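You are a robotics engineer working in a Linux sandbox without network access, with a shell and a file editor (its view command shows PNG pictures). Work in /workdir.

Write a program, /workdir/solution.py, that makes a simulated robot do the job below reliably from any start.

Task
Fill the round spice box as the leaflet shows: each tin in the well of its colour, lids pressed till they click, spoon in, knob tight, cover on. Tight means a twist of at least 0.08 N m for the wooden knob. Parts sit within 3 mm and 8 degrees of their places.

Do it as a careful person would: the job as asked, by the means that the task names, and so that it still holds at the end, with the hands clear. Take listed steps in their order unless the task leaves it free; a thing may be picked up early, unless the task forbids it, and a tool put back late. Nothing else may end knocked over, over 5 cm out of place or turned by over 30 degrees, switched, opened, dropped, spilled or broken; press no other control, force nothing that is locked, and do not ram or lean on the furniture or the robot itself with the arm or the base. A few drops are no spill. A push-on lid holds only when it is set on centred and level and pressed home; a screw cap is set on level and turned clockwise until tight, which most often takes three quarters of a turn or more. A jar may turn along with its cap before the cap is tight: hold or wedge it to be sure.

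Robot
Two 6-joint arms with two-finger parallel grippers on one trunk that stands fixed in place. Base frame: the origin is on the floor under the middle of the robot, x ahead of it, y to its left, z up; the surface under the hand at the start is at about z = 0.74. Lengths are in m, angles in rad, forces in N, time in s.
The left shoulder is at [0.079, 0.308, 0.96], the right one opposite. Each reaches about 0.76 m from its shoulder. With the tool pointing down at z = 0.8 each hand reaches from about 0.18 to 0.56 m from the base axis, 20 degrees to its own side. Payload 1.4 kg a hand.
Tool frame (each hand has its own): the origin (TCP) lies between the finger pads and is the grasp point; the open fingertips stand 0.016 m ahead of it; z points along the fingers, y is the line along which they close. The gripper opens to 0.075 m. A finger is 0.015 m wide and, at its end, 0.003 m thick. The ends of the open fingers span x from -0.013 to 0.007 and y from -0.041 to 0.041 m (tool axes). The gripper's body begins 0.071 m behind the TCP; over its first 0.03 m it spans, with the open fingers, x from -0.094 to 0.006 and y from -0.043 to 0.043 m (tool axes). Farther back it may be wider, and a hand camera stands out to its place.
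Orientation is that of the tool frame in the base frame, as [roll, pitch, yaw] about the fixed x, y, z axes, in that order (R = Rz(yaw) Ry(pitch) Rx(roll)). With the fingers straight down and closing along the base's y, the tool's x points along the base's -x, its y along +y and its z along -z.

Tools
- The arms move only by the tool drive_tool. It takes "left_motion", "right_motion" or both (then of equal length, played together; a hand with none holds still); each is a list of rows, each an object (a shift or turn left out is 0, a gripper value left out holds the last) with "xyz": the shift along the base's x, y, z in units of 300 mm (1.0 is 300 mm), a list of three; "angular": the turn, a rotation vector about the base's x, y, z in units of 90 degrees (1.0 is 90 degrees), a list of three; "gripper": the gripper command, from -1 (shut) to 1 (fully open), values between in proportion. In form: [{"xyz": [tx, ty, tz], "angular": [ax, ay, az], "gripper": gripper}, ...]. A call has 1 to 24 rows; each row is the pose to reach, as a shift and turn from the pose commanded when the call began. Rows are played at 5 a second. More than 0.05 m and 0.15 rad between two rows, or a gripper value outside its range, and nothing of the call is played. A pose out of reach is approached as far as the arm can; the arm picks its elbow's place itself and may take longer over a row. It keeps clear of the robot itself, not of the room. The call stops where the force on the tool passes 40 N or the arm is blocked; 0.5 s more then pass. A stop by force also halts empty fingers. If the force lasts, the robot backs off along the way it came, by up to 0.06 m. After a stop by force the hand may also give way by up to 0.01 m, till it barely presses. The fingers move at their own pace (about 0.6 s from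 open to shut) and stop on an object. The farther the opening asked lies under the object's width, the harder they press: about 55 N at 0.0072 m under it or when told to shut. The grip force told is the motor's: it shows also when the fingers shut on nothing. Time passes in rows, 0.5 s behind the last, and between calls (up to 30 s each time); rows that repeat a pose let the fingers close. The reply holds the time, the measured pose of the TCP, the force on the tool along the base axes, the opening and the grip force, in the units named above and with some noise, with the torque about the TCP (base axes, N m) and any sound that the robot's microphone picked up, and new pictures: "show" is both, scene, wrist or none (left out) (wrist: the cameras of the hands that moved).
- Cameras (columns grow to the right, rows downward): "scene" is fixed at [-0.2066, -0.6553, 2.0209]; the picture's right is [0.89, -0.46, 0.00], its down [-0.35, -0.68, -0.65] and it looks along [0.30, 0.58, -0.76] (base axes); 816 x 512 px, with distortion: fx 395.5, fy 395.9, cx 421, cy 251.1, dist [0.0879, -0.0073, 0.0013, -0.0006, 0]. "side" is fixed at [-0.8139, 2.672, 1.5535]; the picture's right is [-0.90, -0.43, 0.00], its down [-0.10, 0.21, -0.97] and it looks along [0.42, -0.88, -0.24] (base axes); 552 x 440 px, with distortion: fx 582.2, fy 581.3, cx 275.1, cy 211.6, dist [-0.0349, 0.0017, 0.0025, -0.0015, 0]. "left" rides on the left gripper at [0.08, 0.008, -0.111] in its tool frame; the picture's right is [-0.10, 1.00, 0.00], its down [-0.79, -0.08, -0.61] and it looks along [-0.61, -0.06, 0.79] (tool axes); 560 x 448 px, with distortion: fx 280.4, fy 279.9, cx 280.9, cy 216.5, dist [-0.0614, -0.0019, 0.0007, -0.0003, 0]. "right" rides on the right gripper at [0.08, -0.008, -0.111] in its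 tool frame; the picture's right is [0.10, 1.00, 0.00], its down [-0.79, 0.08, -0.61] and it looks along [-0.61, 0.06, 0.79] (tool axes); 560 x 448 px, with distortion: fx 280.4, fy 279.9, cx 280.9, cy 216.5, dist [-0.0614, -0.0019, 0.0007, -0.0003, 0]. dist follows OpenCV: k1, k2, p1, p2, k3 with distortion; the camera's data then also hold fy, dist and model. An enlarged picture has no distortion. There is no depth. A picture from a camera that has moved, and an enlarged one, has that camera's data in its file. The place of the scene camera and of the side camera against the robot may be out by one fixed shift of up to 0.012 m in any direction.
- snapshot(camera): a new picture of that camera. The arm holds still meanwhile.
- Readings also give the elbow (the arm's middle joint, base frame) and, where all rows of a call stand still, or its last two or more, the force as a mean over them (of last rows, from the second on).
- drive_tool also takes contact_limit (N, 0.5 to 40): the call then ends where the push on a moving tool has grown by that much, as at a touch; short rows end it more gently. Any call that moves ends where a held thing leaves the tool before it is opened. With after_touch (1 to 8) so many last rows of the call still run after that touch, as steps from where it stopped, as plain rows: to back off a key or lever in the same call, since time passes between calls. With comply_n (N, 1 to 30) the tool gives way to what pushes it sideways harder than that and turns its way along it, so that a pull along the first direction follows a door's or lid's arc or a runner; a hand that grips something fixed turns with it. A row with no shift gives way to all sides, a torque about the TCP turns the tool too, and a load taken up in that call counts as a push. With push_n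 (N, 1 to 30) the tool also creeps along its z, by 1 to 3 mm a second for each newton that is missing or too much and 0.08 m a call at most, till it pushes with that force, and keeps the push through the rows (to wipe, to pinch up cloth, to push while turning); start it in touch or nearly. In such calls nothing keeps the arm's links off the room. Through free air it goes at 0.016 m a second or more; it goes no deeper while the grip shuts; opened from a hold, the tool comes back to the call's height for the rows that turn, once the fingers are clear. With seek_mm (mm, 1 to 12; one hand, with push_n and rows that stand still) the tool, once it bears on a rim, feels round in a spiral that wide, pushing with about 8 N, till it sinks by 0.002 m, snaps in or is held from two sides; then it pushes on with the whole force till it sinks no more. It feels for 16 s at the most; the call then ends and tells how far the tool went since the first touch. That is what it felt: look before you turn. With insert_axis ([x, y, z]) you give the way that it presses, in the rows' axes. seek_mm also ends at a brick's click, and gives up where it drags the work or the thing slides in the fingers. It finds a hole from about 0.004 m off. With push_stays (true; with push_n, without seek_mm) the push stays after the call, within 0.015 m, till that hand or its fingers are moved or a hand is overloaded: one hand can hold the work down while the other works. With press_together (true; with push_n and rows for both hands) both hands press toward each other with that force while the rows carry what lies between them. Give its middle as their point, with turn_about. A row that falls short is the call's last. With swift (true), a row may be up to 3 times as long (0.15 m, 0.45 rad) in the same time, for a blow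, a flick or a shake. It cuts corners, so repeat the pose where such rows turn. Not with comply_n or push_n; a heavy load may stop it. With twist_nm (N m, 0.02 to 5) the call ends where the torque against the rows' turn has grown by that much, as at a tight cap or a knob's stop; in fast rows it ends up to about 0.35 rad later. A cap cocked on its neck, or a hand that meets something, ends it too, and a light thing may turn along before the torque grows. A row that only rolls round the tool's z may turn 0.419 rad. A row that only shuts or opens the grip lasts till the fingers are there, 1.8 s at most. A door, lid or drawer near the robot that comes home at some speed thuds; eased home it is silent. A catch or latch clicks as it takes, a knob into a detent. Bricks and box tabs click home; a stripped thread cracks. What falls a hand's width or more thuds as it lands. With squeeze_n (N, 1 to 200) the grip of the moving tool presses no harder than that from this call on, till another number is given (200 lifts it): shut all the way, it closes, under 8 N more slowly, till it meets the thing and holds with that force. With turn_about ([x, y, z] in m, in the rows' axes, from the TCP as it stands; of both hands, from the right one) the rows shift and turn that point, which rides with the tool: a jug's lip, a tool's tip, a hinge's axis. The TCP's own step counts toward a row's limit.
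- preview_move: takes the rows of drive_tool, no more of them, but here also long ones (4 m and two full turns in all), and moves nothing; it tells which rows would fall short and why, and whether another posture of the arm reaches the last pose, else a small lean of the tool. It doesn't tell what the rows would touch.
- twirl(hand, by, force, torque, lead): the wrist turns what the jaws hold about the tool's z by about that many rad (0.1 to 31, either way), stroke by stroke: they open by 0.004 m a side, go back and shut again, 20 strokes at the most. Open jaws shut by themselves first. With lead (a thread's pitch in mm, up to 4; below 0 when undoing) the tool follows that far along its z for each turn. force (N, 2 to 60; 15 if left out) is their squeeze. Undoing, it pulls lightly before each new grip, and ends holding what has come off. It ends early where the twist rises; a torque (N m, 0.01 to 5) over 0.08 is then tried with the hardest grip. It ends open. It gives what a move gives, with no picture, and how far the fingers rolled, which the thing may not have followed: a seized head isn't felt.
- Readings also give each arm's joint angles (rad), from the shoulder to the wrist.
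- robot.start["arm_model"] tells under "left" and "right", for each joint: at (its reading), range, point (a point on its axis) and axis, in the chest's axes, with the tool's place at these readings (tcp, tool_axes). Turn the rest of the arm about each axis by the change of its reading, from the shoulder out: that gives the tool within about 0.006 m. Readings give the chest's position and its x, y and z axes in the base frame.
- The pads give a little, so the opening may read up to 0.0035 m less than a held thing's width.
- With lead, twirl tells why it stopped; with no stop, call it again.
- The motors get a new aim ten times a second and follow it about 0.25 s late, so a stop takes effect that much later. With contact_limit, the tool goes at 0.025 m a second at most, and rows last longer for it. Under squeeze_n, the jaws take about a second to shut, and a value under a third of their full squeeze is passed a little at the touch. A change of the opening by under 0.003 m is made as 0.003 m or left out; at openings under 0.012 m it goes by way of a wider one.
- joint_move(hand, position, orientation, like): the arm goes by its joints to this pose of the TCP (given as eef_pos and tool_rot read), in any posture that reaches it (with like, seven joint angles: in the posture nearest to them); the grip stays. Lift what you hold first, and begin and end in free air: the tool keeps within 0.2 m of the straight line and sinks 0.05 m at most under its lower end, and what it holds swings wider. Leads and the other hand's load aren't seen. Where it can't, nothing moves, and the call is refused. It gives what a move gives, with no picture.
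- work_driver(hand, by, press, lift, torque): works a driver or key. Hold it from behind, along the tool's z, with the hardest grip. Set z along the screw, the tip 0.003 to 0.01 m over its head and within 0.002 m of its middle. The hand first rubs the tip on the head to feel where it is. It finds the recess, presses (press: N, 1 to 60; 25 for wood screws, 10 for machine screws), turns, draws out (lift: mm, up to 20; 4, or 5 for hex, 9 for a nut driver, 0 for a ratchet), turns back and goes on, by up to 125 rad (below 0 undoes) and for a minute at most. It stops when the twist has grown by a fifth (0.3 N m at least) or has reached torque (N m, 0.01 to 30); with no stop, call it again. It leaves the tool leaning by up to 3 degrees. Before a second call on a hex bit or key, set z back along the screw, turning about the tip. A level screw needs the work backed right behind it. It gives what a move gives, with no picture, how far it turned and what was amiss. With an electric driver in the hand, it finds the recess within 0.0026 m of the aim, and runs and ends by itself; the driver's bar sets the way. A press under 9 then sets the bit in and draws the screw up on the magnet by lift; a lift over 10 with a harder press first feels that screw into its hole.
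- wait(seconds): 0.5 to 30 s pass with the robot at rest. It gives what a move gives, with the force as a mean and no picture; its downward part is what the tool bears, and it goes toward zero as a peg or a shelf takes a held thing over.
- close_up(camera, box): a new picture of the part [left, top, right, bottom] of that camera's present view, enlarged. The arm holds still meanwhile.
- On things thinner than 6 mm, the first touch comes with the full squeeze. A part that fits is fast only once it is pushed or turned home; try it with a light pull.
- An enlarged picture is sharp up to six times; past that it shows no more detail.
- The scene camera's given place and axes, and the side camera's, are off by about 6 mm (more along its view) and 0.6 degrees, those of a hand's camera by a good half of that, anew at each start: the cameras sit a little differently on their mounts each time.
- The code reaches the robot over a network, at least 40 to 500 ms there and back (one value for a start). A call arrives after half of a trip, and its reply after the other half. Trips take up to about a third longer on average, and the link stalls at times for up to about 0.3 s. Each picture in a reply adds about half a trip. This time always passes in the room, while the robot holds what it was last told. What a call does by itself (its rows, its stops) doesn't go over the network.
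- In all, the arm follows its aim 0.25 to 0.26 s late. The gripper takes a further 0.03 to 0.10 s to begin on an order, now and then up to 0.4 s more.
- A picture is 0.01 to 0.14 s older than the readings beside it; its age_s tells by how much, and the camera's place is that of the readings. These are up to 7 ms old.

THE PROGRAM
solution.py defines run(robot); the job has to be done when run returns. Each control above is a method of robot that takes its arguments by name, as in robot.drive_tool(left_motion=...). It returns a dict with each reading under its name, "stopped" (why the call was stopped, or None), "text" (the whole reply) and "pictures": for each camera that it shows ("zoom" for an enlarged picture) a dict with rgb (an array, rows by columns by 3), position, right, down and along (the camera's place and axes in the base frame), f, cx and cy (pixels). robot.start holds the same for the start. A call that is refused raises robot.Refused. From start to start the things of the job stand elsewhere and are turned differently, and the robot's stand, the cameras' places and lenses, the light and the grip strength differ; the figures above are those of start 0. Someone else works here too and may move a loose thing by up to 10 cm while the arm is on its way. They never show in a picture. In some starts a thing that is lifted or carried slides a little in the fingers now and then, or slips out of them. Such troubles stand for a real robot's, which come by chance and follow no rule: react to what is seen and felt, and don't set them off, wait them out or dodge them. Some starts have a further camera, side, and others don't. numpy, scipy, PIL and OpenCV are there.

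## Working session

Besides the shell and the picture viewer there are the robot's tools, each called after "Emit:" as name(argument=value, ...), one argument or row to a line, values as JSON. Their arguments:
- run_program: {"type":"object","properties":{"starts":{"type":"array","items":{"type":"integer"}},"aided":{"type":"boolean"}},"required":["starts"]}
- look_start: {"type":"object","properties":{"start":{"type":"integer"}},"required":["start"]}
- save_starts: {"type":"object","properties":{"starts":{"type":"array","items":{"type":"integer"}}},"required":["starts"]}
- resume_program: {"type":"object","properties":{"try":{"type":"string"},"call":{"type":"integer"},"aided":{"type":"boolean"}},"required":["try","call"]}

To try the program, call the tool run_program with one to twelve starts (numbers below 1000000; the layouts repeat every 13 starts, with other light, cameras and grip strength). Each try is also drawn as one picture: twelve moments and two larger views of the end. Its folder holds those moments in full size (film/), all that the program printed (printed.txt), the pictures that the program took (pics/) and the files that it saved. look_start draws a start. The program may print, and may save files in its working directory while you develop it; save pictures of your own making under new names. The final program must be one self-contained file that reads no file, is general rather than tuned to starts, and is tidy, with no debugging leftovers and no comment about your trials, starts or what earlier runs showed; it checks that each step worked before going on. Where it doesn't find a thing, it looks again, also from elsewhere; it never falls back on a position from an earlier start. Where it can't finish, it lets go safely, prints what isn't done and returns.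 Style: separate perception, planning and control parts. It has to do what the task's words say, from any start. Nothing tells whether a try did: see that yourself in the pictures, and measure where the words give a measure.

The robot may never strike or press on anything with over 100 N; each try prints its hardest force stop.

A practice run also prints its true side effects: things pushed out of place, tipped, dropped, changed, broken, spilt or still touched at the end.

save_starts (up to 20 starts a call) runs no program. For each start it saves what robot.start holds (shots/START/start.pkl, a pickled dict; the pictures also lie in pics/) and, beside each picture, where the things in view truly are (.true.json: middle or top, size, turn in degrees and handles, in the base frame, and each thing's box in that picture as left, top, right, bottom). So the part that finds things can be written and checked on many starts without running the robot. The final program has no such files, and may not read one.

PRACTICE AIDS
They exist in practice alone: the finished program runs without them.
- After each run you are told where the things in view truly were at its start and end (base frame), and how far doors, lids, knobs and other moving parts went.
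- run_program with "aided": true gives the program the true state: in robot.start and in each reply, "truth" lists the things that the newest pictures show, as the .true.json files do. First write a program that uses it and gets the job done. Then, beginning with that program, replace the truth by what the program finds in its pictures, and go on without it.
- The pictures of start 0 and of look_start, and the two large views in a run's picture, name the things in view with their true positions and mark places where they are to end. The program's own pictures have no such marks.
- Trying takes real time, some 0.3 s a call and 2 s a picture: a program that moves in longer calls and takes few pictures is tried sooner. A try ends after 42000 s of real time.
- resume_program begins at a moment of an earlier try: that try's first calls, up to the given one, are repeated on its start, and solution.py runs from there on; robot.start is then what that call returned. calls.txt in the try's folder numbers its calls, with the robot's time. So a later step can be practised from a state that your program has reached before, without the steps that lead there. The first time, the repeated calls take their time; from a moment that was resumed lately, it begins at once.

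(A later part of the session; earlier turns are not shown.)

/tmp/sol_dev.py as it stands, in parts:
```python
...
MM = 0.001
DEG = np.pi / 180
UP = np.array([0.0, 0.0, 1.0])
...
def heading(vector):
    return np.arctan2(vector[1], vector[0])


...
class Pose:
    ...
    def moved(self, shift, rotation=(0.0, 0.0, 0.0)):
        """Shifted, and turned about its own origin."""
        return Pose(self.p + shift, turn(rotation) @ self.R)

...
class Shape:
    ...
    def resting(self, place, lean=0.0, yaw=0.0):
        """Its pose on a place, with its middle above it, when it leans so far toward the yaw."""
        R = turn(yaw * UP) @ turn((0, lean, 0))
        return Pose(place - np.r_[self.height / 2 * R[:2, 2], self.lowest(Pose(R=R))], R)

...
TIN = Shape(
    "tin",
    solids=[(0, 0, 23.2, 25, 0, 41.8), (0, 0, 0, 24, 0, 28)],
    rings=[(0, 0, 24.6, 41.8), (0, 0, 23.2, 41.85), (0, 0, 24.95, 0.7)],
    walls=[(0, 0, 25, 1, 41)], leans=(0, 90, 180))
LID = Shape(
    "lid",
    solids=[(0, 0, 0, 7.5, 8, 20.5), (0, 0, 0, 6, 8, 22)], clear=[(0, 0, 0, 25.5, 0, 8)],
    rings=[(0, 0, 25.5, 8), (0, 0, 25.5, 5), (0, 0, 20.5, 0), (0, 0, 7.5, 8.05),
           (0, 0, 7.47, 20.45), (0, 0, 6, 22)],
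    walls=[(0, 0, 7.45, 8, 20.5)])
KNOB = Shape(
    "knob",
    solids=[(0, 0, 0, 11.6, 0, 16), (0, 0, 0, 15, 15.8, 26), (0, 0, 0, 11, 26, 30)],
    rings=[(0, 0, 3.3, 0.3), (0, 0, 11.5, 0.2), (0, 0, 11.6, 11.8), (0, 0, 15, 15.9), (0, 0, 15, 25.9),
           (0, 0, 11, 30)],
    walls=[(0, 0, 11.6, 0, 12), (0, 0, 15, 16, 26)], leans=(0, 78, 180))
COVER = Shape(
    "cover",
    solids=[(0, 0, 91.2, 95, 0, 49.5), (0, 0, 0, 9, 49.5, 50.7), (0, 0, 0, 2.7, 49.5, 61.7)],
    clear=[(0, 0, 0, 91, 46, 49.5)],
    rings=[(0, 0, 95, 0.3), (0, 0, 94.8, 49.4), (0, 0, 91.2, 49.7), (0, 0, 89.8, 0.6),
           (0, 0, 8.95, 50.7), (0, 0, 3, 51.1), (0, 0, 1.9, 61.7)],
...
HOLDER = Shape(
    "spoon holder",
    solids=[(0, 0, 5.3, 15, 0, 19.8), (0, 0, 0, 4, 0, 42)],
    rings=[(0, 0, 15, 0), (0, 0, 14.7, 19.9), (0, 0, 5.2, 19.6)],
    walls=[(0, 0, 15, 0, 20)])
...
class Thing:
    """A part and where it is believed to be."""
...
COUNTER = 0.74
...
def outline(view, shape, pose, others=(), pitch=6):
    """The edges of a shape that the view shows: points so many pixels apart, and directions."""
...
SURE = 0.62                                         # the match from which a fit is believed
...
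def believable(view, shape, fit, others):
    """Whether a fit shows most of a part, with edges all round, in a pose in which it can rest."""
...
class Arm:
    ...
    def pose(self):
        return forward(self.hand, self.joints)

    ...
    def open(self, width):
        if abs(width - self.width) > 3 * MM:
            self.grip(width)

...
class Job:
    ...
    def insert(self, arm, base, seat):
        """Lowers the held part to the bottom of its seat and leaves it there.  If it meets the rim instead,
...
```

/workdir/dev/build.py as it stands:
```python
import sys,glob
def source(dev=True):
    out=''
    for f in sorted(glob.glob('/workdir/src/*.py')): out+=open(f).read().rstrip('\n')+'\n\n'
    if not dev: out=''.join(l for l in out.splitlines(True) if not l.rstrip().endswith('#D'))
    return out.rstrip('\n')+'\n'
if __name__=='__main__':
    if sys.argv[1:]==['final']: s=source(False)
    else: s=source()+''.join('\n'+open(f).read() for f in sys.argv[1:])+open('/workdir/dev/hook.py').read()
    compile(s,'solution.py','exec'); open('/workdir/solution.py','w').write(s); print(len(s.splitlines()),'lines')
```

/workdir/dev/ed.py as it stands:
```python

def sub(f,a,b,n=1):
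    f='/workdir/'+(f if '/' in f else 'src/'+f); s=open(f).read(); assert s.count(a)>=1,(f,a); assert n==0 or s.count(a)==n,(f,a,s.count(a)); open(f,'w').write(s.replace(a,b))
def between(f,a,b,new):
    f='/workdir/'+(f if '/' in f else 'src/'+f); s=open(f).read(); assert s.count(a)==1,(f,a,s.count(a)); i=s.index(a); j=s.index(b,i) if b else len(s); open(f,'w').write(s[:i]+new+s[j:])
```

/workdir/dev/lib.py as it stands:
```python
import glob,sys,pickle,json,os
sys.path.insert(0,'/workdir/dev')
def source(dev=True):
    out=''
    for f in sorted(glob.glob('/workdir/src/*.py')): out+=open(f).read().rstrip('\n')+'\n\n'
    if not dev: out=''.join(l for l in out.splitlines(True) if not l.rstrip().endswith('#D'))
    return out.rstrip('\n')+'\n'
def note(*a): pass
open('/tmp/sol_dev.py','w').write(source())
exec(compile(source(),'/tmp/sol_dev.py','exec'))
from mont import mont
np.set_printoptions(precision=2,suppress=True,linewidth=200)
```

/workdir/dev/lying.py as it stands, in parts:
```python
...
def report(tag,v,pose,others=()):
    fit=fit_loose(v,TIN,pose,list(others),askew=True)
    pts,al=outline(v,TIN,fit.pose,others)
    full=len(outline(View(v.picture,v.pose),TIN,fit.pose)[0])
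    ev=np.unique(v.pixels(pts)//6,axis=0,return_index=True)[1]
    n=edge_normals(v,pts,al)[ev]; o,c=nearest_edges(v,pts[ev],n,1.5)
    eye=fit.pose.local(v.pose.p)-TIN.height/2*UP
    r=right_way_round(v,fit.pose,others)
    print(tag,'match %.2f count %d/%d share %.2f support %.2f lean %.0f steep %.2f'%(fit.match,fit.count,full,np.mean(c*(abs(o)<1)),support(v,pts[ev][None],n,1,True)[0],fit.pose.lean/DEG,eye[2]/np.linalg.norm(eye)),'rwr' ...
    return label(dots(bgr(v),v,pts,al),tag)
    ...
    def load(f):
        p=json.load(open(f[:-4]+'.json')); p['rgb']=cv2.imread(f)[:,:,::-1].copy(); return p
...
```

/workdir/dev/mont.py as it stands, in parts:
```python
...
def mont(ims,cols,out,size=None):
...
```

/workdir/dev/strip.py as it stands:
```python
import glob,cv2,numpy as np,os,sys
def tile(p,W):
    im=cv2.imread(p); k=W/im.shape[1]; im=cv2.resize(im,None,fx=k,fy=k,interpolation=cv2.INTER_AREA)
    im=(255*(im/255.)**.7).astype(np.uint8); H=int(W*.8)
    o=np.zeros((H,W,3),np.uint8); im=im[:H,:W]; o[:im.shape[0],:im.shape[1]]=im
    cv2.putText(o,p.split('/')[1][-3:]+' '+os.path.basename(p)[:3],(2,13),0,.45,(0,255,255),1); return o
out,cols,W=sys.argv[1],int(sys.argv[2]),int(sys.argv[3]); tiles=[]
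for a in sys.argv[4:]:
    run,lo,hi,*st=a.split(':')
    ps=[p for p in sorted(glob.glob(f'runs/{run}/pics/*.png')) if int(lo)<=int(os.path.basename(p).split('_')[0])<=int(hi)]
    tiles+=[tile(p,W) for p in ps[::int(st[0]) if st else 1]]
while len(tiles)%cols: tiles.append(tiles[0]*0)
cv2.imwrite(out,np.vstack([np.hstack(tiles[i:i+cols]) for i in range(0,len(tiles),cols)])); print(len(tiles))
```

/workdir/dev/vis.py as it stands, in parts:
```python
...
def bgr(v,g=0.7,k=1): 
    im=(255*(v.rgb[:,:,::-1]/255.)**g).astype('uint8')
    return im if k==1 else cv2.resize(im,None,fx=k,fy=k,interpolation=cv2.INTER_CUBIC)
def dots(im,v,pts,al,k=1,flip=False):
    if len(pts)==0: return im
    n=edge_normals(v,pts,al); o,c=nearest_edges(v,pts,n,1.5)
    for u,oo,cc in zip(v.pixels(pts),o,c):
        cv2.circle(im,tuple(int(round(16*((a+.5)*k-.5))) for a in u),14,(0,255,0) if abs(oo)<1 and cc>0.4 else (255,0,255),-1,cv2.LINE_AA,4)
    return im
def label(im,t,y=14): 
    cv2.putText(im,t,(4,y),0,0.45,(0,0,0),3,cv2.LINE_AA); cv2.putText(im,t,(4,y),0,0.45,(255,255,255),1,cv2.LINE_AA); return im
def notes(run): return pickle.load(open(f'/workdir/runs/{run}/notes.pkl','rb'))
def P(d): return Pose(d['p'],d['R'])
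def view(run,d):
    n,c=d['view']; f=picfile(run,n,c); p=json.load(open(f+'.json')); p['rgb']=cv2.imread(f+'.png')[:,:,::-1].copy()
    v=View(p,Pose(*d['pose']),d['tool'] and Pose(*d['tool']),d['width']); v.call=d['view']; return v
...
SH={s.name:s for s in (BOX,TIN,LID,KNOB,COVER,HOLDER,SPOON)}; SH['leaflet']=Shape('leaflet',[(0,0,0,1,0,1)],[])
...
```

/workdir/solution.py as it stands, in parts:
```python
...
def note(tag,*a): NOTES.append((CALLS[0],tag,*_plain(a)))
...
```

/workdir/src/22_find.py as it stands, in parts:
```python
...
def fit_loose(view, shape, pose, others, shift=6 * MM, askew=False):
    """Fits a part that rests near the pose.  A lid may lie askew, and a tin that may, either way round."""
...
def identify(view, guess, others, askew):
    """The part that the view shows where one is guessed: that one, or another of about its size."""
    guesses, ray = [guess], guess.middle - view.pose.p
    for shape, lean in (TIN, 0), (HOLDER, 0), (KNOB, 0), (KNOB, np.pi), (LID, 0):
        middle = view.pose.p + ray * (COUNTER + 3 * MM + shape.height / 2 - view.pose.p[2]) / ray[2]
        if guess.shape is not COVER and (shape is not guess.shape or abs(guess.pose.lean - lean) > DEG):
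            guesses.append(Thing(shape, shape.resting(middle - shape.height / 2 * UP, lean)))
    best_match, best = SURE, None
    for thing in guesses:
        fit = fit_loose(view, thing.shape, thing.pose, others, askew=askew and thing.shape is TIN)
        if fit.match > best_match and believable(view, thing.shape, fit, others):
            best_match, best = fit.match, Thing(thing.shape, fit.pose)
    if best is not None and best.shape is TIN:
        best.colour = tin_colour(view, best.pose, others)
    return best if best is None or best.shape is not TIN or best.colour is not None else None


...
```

View /workdir/v/a.png

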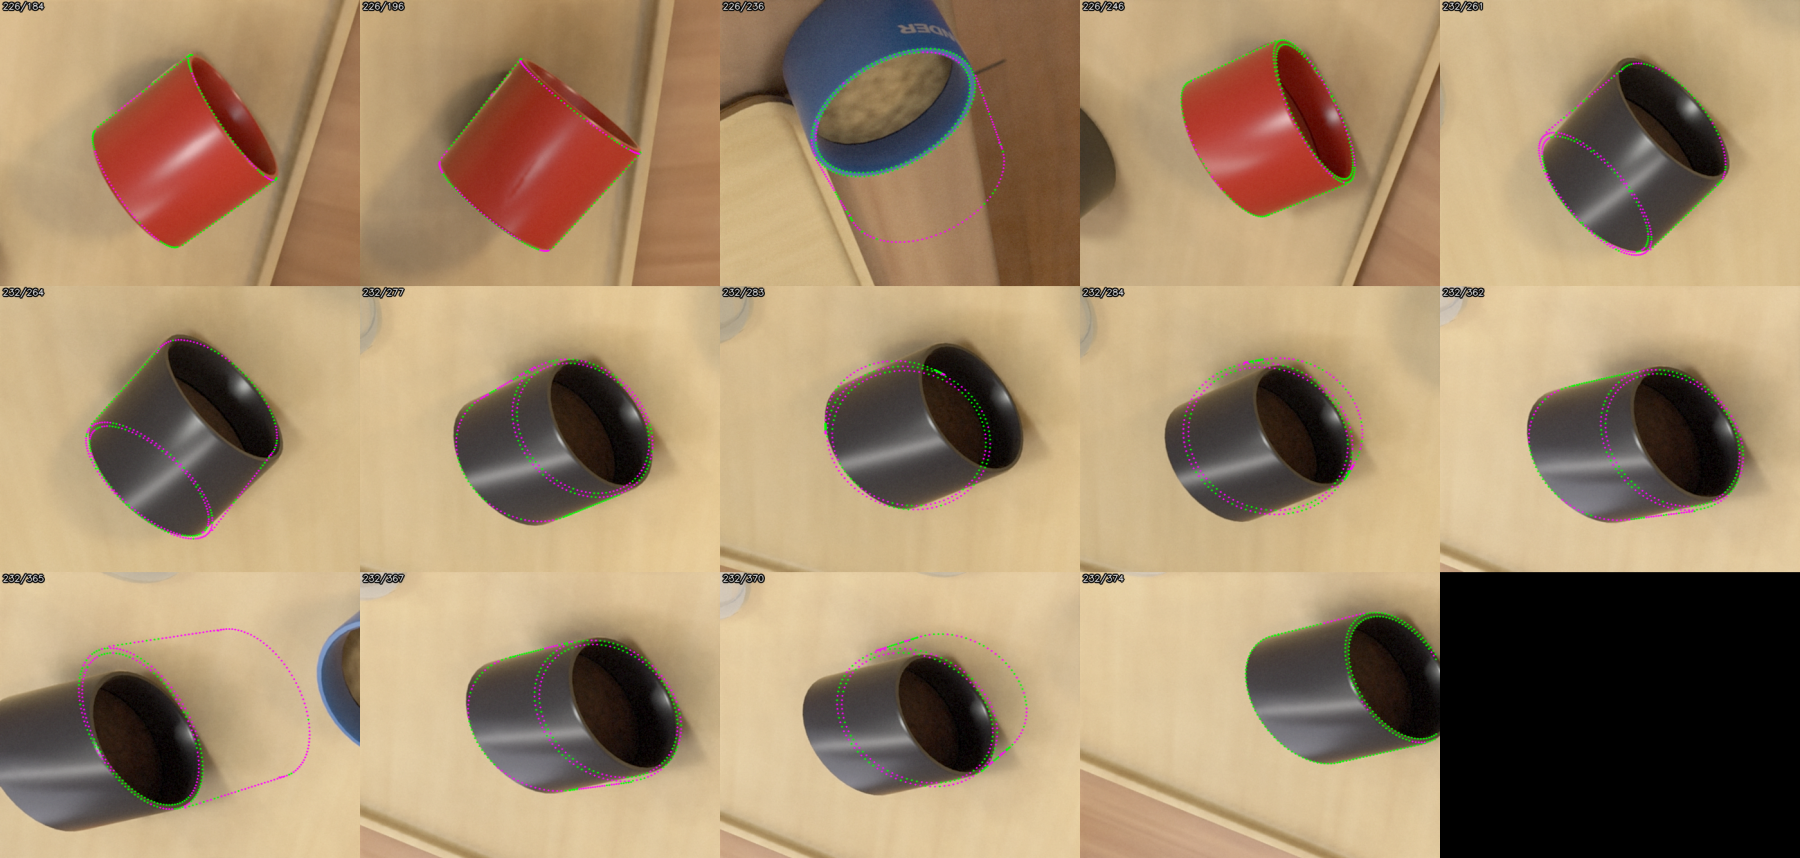

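```bash
cd /workdir && grep -n "def resting" -A24 src/10_shapes.py; cat dev/reid.py; grep -n "def may_lie" -B3 -A50 src/30_plan.py
```

```text
59:    def resting(self, place, lean=0.0, yaw=0.0):
60-        """Its pose on a place, with its middle above it, when it leans so far toward the yaw."""
61-        R = turn(yaw * UP) @ turn((0, lean, 0))
62-        return Pose(place - np.r_[self.height / 2 * R[:2, 2], self.lowest(Pose(R=R))], R)
63-
64:    def restings(self, place, lean):
65-        yaws = range(0, 360, 30) if 0 < lean < np.pi else (0,)
66-        return [self.resting(place, lean, yaw * DEG) for yaw in yaws]
67-
68-    def settled(self, pose):
69-        """The pose that it falls into when it is let go of."""
70-        place = np.r_[pose.place(self.height / 2 * UP)[:2], self.lowest(pose)]
71-        return self.resting(place, self.leans[np.abs(self.leans - pose.lean).argmin()], heading(pose.axis))
72-
73-
74-TOPPLED = 25 * DEG
75-WELLS = [(0.0, 0.0)] + [tuple(58 * level(a * DEG)[:2]) for a in range(30, 360, 60)]
76-SPOON_HOLE = (-75.5, 0.0)
77-
78-BOX = Shape(
79-    "box",
80-    solids=[(0, 0, 0, 94.5, 0, 6), (0, 0, 84, 95, 0, 22), (0, 0, 85, 88.5, 0, 29.7),
81-            (*SPOON_HOLE, 5.5, 12, 0, 29)]
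82-    + [(*w, 25.5, 32, 0, 28.5) for w in WELLS] + [(*w, 27, 31, 0, 30) for w in WELLS],
83-    rings=[(0, 0, 94.4, 0), (0, 0, 94.8, 21.9), (0, 0, 88.55, 21.95), (0, 0, 88.45, 29.65),
84-           (*SPOON_HOLE, 5, 28.5), (*SPOON_HOLE, 6.6, 30)]
85-    + [(*w, r, z) for w in WELLS for r, z in ((25.45, 28.45), (27, 30), (23, 6.3))],
86-    walls=[(0, 0, 95, 0, 22)], has_yaw=True)
87-TIN = Shape(
88-    "tin",
import sys; sys.path.insert(0,'/workdir/dev')
from vis import *
import lib
np.set_printoptions(precision=0)
B=[]; lib.note=lambda *a:B.append(a)
mode=sys.argv[1]
for run in sys.argv[2:]:
    for n in notes(run):
        if n[1]=='discover' and n[6] and (mode=='all' or P(n[6]).lean>0.5 and n[6]['shape']=='tin'):
            B.clear(); v=view(run,n[2]); t=identify(v,Thing(SH[n[3]],P(n[5])),[],mode!='all')
            b=max(B,key=lambda b:b[2].match,default=None)
            if mode!='all' or t is None or t.shape.name!=n[6]['shape'] or b[3]<0.62: print(run[4:],n[0],n[6]['shape'],n[6]['p']/MM,'->',t and (str(t),round(t.pose.lean/DEG)),*['%s %.2f %.2f %.2f'%(b[1].name,b[2].match,b[3],b[4]) for b in B],flush=True)
41-        """How many of a kind have been seen, lost ones too."""
42-        return sum(thing.shape is shape for thing in self.things)
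43-
44:    def may_lie(self, shape):
45-        """Whether a part of that kind is missed, and may be lying on its side."""
46-        return len(self.of(shape)) < {KNOB: 1, TIN: self.count(TIN)}.get(shape, 0)
47-
48-    def fitted(self, base):
49-        return [thing for thing in self.things if thing.seat is base]
50-
51-    @property
52-    def box(self):
53-        return self.things[0]
54-
55-    def obstacles(self, left_out=None):
56-        tubes = [thing.tubes(thing.shape.bulk) for thing in self.apart_from(left_out)]
57-        return Obstacles(np.vstack([np.zeros((0, 6)), *tubes]), self.floor, self.leaflet)
58-
59-    def admits(self, thing):
60-        """Whether a part can be there: on the counter near the robot, and not a drawing on the leaflet."""
61-        x, y, _ = self.leaflet.local(thing.middle)
62-        return (thing.middle[0] > 0.17 and min(apart(thing.middle, base) for base in ARM_BASE.values()) < 0.8
63-                and (x < 0.08 or abs(y) > SHEET[1, 1]))
64-
65-    def explains(self, guess):
66-        """Whether a known thing is where a part is thought to be seen."""
67-        foot = guess.shape.lowest(guess.pose)
68-        return any(apart(guess.middle, thing.middle) < max(thing.shape.radius + guess.shape.radius - 0.02, 0.02)
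69-                   and foot < thing.pose.p[2] + 25 * MM for thing in self.without())
70-
71-    def enter(self, found):
72-        """Adds a part that was seen, or takes it for a known one that was moved there."""
73-        kind = [thing for thing in self.things if thing.shape is found.shape]
74-        movable = [thing for thing in kind if thing.seat is None]
75-        if found.shape is LID or len(kind) < PARTS[found.shape]:
76-            self.things.append(found)
77-            if found.shape is TIN:
78-                for tin, name in zip(kind + [found], name_colours([t.colour for t in kind + [found]])):
79-                    tin.name = name
80-        elif found.shape is TIN and movable:
81-            gaps = colour_gaps([found.colour], [tin.colour for tin in movable])[0]
82-            self.move(movable[gaps.argmin()], found.pose)
83-        elif movable:
84-            self.move(movable[0], found.pose)
85-
86-    def lose(self, thing):
87-        thing.lost = True
88-        self.doubts += nearness(thing.pose.p)
89-
90-    def take_up(self, thing):
91-        if thing.pose.lean < 2 * DEG and thing.seat is None and thing.pose.p[2] < COUNTER + 15 * MM:
92-            self.vacated.append(thing.pose.p)
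93-        thing.seat = None
94-
```

```bash
cd /workdir && python - <<'E'
import sys
sys.path.insert(0,'/workdir/dev')
from ed import sub
sub('22_find.py','''    """The part that the view shows where one is guessed: that one, or another of about its size."""
    guesses, ray = [guess], guess.middle - view.pose.p
    for shape, lean in (TIN, 0), (HOLDER, 0), (KNOB, 0), (KNOB, np.pi), (LID, 0):
        middle = view.pose.p + ray * (COUNTER + 3 * MM + shape.height / 2 - view.pose.p[2]) / ray[2]
        if guess.shape is not COVER and (shape is not guess.shape or abs(guess.pose.lean - lean) > DEG):
            guesses.append(Thing(shape, shape.resting(middle - shape.height / 2 * UP, lean)))
''','''    """The part that the view shows where one is guessed: that one, or another of about its outline."""
    guesses, ray, axis = [guess], guess.middle - view.pose.p, guess.pose.axis
    alike = [(TIN, 0, 0), (HOLDER, 0, 0), (KNOB, 0, 0), (KNOB, np.pi, 0), (LID, 0, 0)]
    if askew:
        alike.append((TIN, np.pi / 2, heading(axis - ray * axis[2] / ray[2])))
    for shape, lean, yaw in alike:
        rest = Thing(shape, shape.resting((COUNTER + 3 * MM) * UP, lean, yaw))
        middle = view.pose.p + ray * (rest.middle - view.pose.p)[2] / ray[2]
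        if guess.shape is not COVER and (shape is not guess.shape or abs(guess.pose.lean - lean) > DEG):
            guesses.append(Thing(shape, rest.pose.moved(middle - rest.middle)))
''')
s=open('dev/lying.py').read()
s=s.replace("    fit=fit_loose(v,TIN,pose,list(others),askew=True)\n","    t=identify(v,Thing(TIN,pose),list(others),True); print(tag,t and (t.shape.name,round(t.pose.lean/DEG)),end=' | ')\n    fit=fit_loose(v,TIN,t.pose if t else pose,list(others),askew=True)\n")
open('dev/lying.py','w').write(s)
E
grep -n "def middle" -A3 src/*.py; python dev/lying.py | grep '|' | cut -c1-200
```

```text
src/10_shapes.py:153:    def middle(self):
src/10_shapes.py-154-        return self.pose.place(self.shape.height / 2 * UP)
src/10_shapes.py-155-
src/10_shapes.py-156-    def tubes(self, rows):
226/184 None | 226/184 match 0.65 count 182/182 share 0.66 support 1.14 lean 88 steep -0.23 rwr False believe False scale 4718 [371.87 411.93 765.44] [ 0.79 -0.61  0.03]
226/196 None | 226/196 match 0.59 count 209/209 share 0.71 support 1.03 lean 91 steep -0.14 rwr False believe False scale 4745 [370.82 410.26 768.26] [ 0.8  -0.6  -0.01]
226/236 None | 226/236 match 0.63 count 323/323 share 0.66 support 1.03 lean 86 steep 0.75 rwr True believe False scale 4036 [220.36 209.36 780.4 ] [ 0.13 -0.99  0.06]
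226/246 ('tin', 89) | 226/246 match 0.79 count 289/289 share 0.76 support 1.20 lean 89 steep 0.42 rwr True believe [ True] scale 3983 [372.14 408.57 765.11] [-0.8   0.6   0.02]
232/261 ('tin', 89) | 232/261 match 0.87 count 325/325 share 0.89 support 1.25 lean 89 steep 0.46 rwr True believe [ True] scale 4475 [456.73 288.61 763.47] [-0.73  0.68  0.01]
232/264 ('tin', 89) | 232/264 match 0.88 count 339/339 share 0.88 support 1.25 lean 89 steep 0.46 rwr True believe [ True] scale 4660 [456.77 288.56 763.4 ] [-0.73  0.68  0.01]
232/277 ('tin', 89) | 232/277 match 0.87 count 318/318 share 0.88 support 1.28 lean 89 steep 0.60 rwr True believe [ True] scale 4179 [454.93 287.39 761.18] [-0.73  0.68  0.02]
232/283 ('tin', 89) | 232/283 match 0.87 count 317/317 share 0.87 support 1.25 lean 89 steep 0.60 rwr True believe [ True] scale 4171 [454.89 287.43 761.22] [-0.73  0.68  0.02]
232/284 ('tin', 89) | 232/284 match 0.86 count 299/299 share 0.88 support 1.26 lean 89 steep 0.60 rwr True believe [ True] scale 4291 [454.96 287.37 761.02] [-0.73  0.68  0.02]
232/362 ('tin', 89) | 232/362 match 0.92 count 316/316 share 0.92 support 1.29 lean 89 steep 0.64 rwr True believe [ True] scale 4142 [455.03 285.96 761.31] [-0.73  0.68  0.01]
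232/365 None | 232/365 match 0.36 count 343/345 share 0.36 support 0.47 lean 23 steep 0.59 rwr True believe False scale 4705 [400.99 322.45 788.3 ] [ 0.09 -0.39  0.92]
232/367 ('tin', 89) | 232/367 match 0.91 count 314/314 share 0.91 support 1.30 lean 89 steep 0.64 rwr True believe [ True] scale 4119 [455.04 286.01 761.51] [-0.73  0.68  0.01]
232/370 ('tin', 89) | 232/370 match 0.92 count 284/284 share 0.93 support 1.25 lean 89 steep 0.64 rwr True believe [ True] scale 4041 [455.18 285.92 761.23] [-0.73  0.68  0.01]
232/374 ('tin', 89) | 232/374 match 0.90 count 254/254 share 0.91 support 1.28 lean 89 steep 0.64 rwr True believe [ True] scale 3943 [455.11 285.94 761.4 ] [-0.73  0.68  0.01]
```

```bash
cd /workdir && cat > dev/lying2.py <<'E'
import sys; sys.path.insert(0,'/workdir/dev')
from vis import *
import time
cv2.setNumThreads(1)
part=int(sys.argv[1]); t0=time.time(); out=[]; total=0
runs=[r for r in sorted(os.listdir('runs'))[::-1] if r>='027' and os.path.exists(f'runs/{r}/notes.pkl') and glob.glob(f'runs/{r}/pics/0[1-9]*.png')]
for run in runs[part::2]:
    try: N=notes(run)
    except Exception: continue
    tr=[n[0] for n in N if n[1]=='trouble']
    if not tr: continue
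    for n in N:
        if n[1]!='discover' or n[0]<tr[0] or n[3]=='cover': continue
        try: v=view(run,n[2])
        except Exception: continue
        total+=1
        g=Thing(SH[n[3]],P(n[5])); ray=g.middle-v.pose.p; a=g.pose.axis
        if g.shape is TIN and abs(g.pose.lean-np.pi/2)<DEG: continue
        rest=Thing(TIN,TIN.resting((COUNTER+3*MM)*UP,np.pi/2,heading(a-ray*a[2]/ray[2])))
        mid=v.pose.p+ray*(rest.middle-v.pose.p)[2]/ray[2]
        fit=fit_loose(v,TIN,rest.pose.moved(mid-rest.middle),[],askew=True)
        if fit.match>SURE and believable(v,TIN,fit,[]):
            t=identify(v,g,[],True)
            pts,al=outline(v,TIN,fit.pose)
            tag='%s/%d %.2f old %s new %s'%(run[:3]+run[9:],n[0],fit.match,n[6] and round(P(n[6]).lean/DEG),t and round(t.pose.lean/DEG))
            print(tag,flush=True); out.append(label(cv2.resize(dots(bgr(v),v,pts,al),(300,240),interpolation=cv2.INTER_AREA),tag))
    if time.time()-t0>480: break
print('total',total,'last',run); pickle.dump(out,open(f'/tmp/ly{part}.pkl','wb'))
E
(OMP_NUM_THREADS=1 python dev/lying2.py 0 > /tmp/l0.txt 2>&1 & sleep 3; OMP_NUM_THREADS=1 python dev/lying2.py 1 > /tmp/l1.txt 2>&1; wait); tail -n 2 /tmp/l0.txt /tmp/l1.txt; python - <<'E'
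import sys; sys.path.insert(0,'/workdir/dev')
from vis import *
o=pickle.load(open('/tmp/ly0.pkl','rb'))+pickle.load(open('/tmp/ly1.pkl','rb')); print(len(o)); mont(o[:42],6,'v/a.png',None)
E
```

```text
==> /tmp/l0.txt <==
03119/112 0.92 old None new 90
total 2277 last 027_start112

==> /tmp/l1.txt <==
0302/397 0.94 old None new 90
total 1764 last 027_start114
7
```

View /workdir/v/a.png

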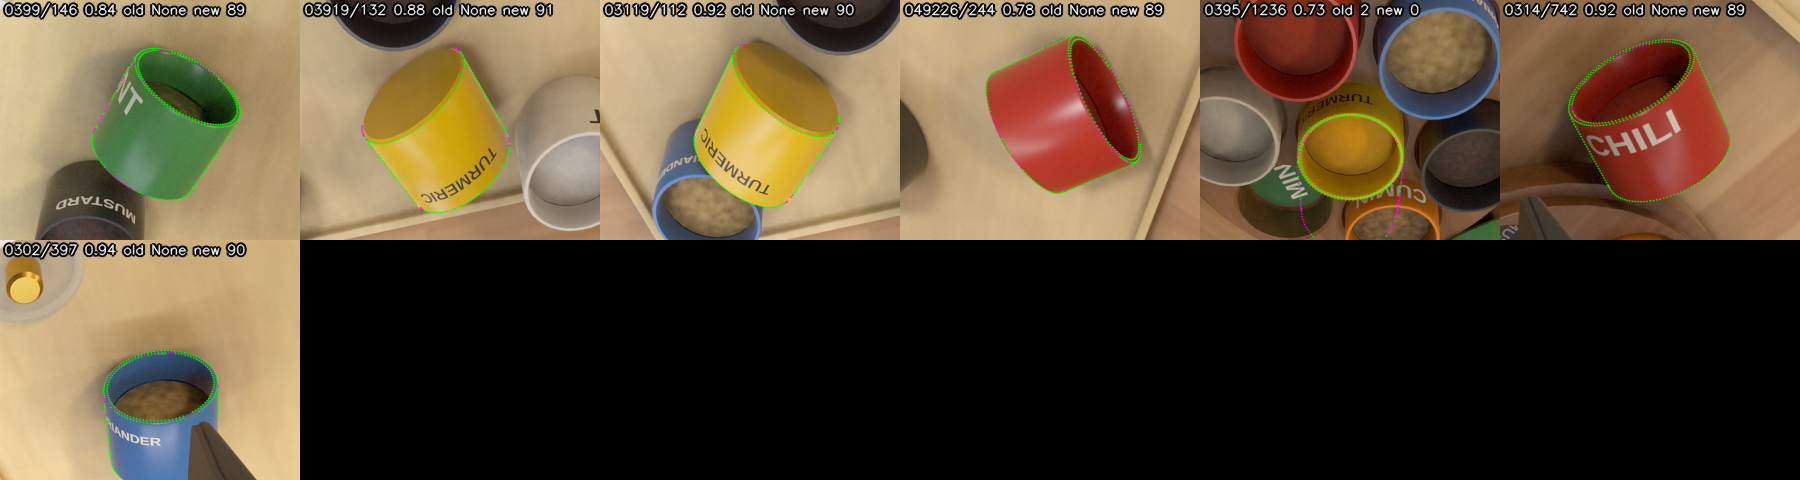

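```bash
cd /workdir && cat /tmp/l0.txt /tmp/l1.txt; python dev/log.py 049_start223 0 9999 trouble,plan | cut -c1-150; python dev/strip.py v/b.png 12 150 048_start227:255:470 048_start228:225:330
```

```text
0399/146 0.84 old None new 89
03919/132 0.88 old None new 91
03119/112 0.92 old None new 90
total 2277 last 027_start112
049226/244 0.78 old None new 89
0395/1236 0.73 old 2 new 0
0314/742 0.92 old None new 89
0302/397 0.94 old None new 90
total 1764 last 027_start114
90 plan turmeric [554.3 324.7 738.4] left 34 None
116 plan mint [553.2 158.6 736.8] left 15 [466.   50.4 743. ]
130 plan mint [465.9  50.8 738.7] right 28 None
150 plan salt [595.4 403.2 734.6] left 22 [468.4  52.2 741.5]
158 trouble the left arm stopped: stopped in row 6 (left hand): the held thing left the tool; the commanded pose is now the measured one
166 plan salt [582.7 458.5 738. ] left 22 [468.4  52.2 741.5]
177 plan salt [470.6  50.2 740. ] right 34 None
198 plan cumin [441.1 468.  739.9] left 34 None
216 plan chili [467.6 254.6 738.4] left 15 [472.4  52.4 742. ]
227 plan chili [473.1  51.1 738.9] right 22 None
247 plan mustard [553.3 240.7 737. ] left 22 None
268 plan coriander [646.  180.9 743.1] left 34 None
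289 plan lid [ 357.3 -121.7  739.1] right 15 None
314 plan lid [356.  -12.1 739.3] right 28 None
334 plan lid [476.2 163.8 738.1] right 34 None
354 plan lid [ 365.  -336.5  746.8] right 28 None
371 plan lid [338.  201.8 742.1] right 22 None
389 plan lid [ 378.5 -516.1  746.4] right 15 None
413 plan lid [380.3 340.6 740.8] left 28 None
432 plan spoon [ 543.6 -479.7  745.2] right 8 None
465 plan knob [ 614.4 -611.3  749.2] right -23 [ 424.8 -428.1  743. ]
477 plan knob [ 427.8 -427.   750. ] right 22 None
620 plan cover [ 578.3 -342.   749.6] right 22 None
84
```

View /workdir/v/b.png

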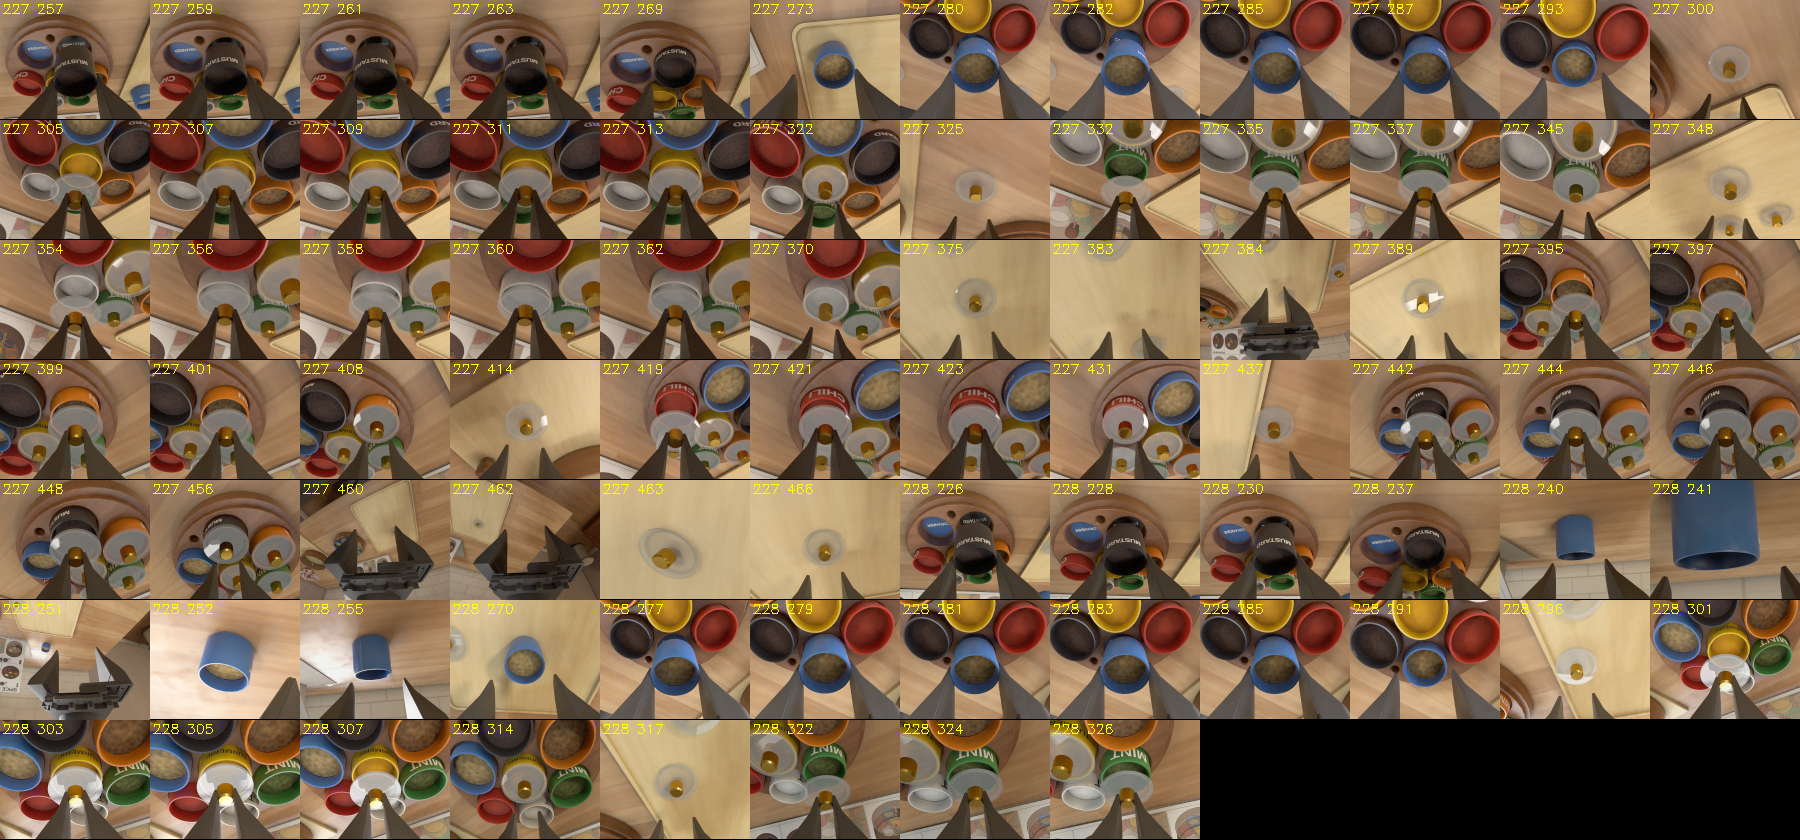

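```bash
cd /workdir && python dev/build.py final && python -m py_compile solution.py && grep -c "note(\|#D\|checkpoint\|pickle\|imwrite\|truth" solution.py; awk 'length>120' solution.py | wc -l; diff solution.py dev/final_b.py; df -h /workdir | tail -1
```

```text
2277 lines
0
0
840,847c840,843
<     """The part that the view shows where one is guessed: that one, or another of about its outline."""
<     guesses, ray, axis = [guess], guess.middle - view.pose.p, guess.pose.axis
<     alike = [(TIN, 0, 0), (HOLDER, 0, 0), (KNOB, 0, 0), (KNOB, np.pi, 0), (LID, 0, 0)]
<     if askew:
<         alike.append((TIN, np.pi / 2, heading(axis - ray * axis[2] / ray[2])))
<     for shape, lean, yaw in alike:
<         rest = Thing(shape, shape.resting((COUNTER + 3 * MM) * UP, lean, yaw))
<         middle = view.pose.p + ray * (rest.middle - view.pose.p)[2] / ray[2]
---
>     """The part that the view shows where one is guessed: that one, or another of about its size."""
>     guesses, ray = [guess], guess.middle - view.pose.p
>     for shape, lean in (TIN, 0), (HOLDER, 0), (KNOB, 0), (KNOB, np.pi), (LID, 0):
>         middle = view.pose.p + ray * (COUNTER + 3 * MM + shape.height / 2 - view.pose.p[2]) / ray[2]
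849c845
<             guesses.append(Thing(shape, rest.pose.moved(middle - rest.middle)))
---
>             guesses.append(Thing(shape, shape.resting(middle - shape.height / 2 * UP, lean)))
/dev/vda        252G   17G   65G  21% /
```

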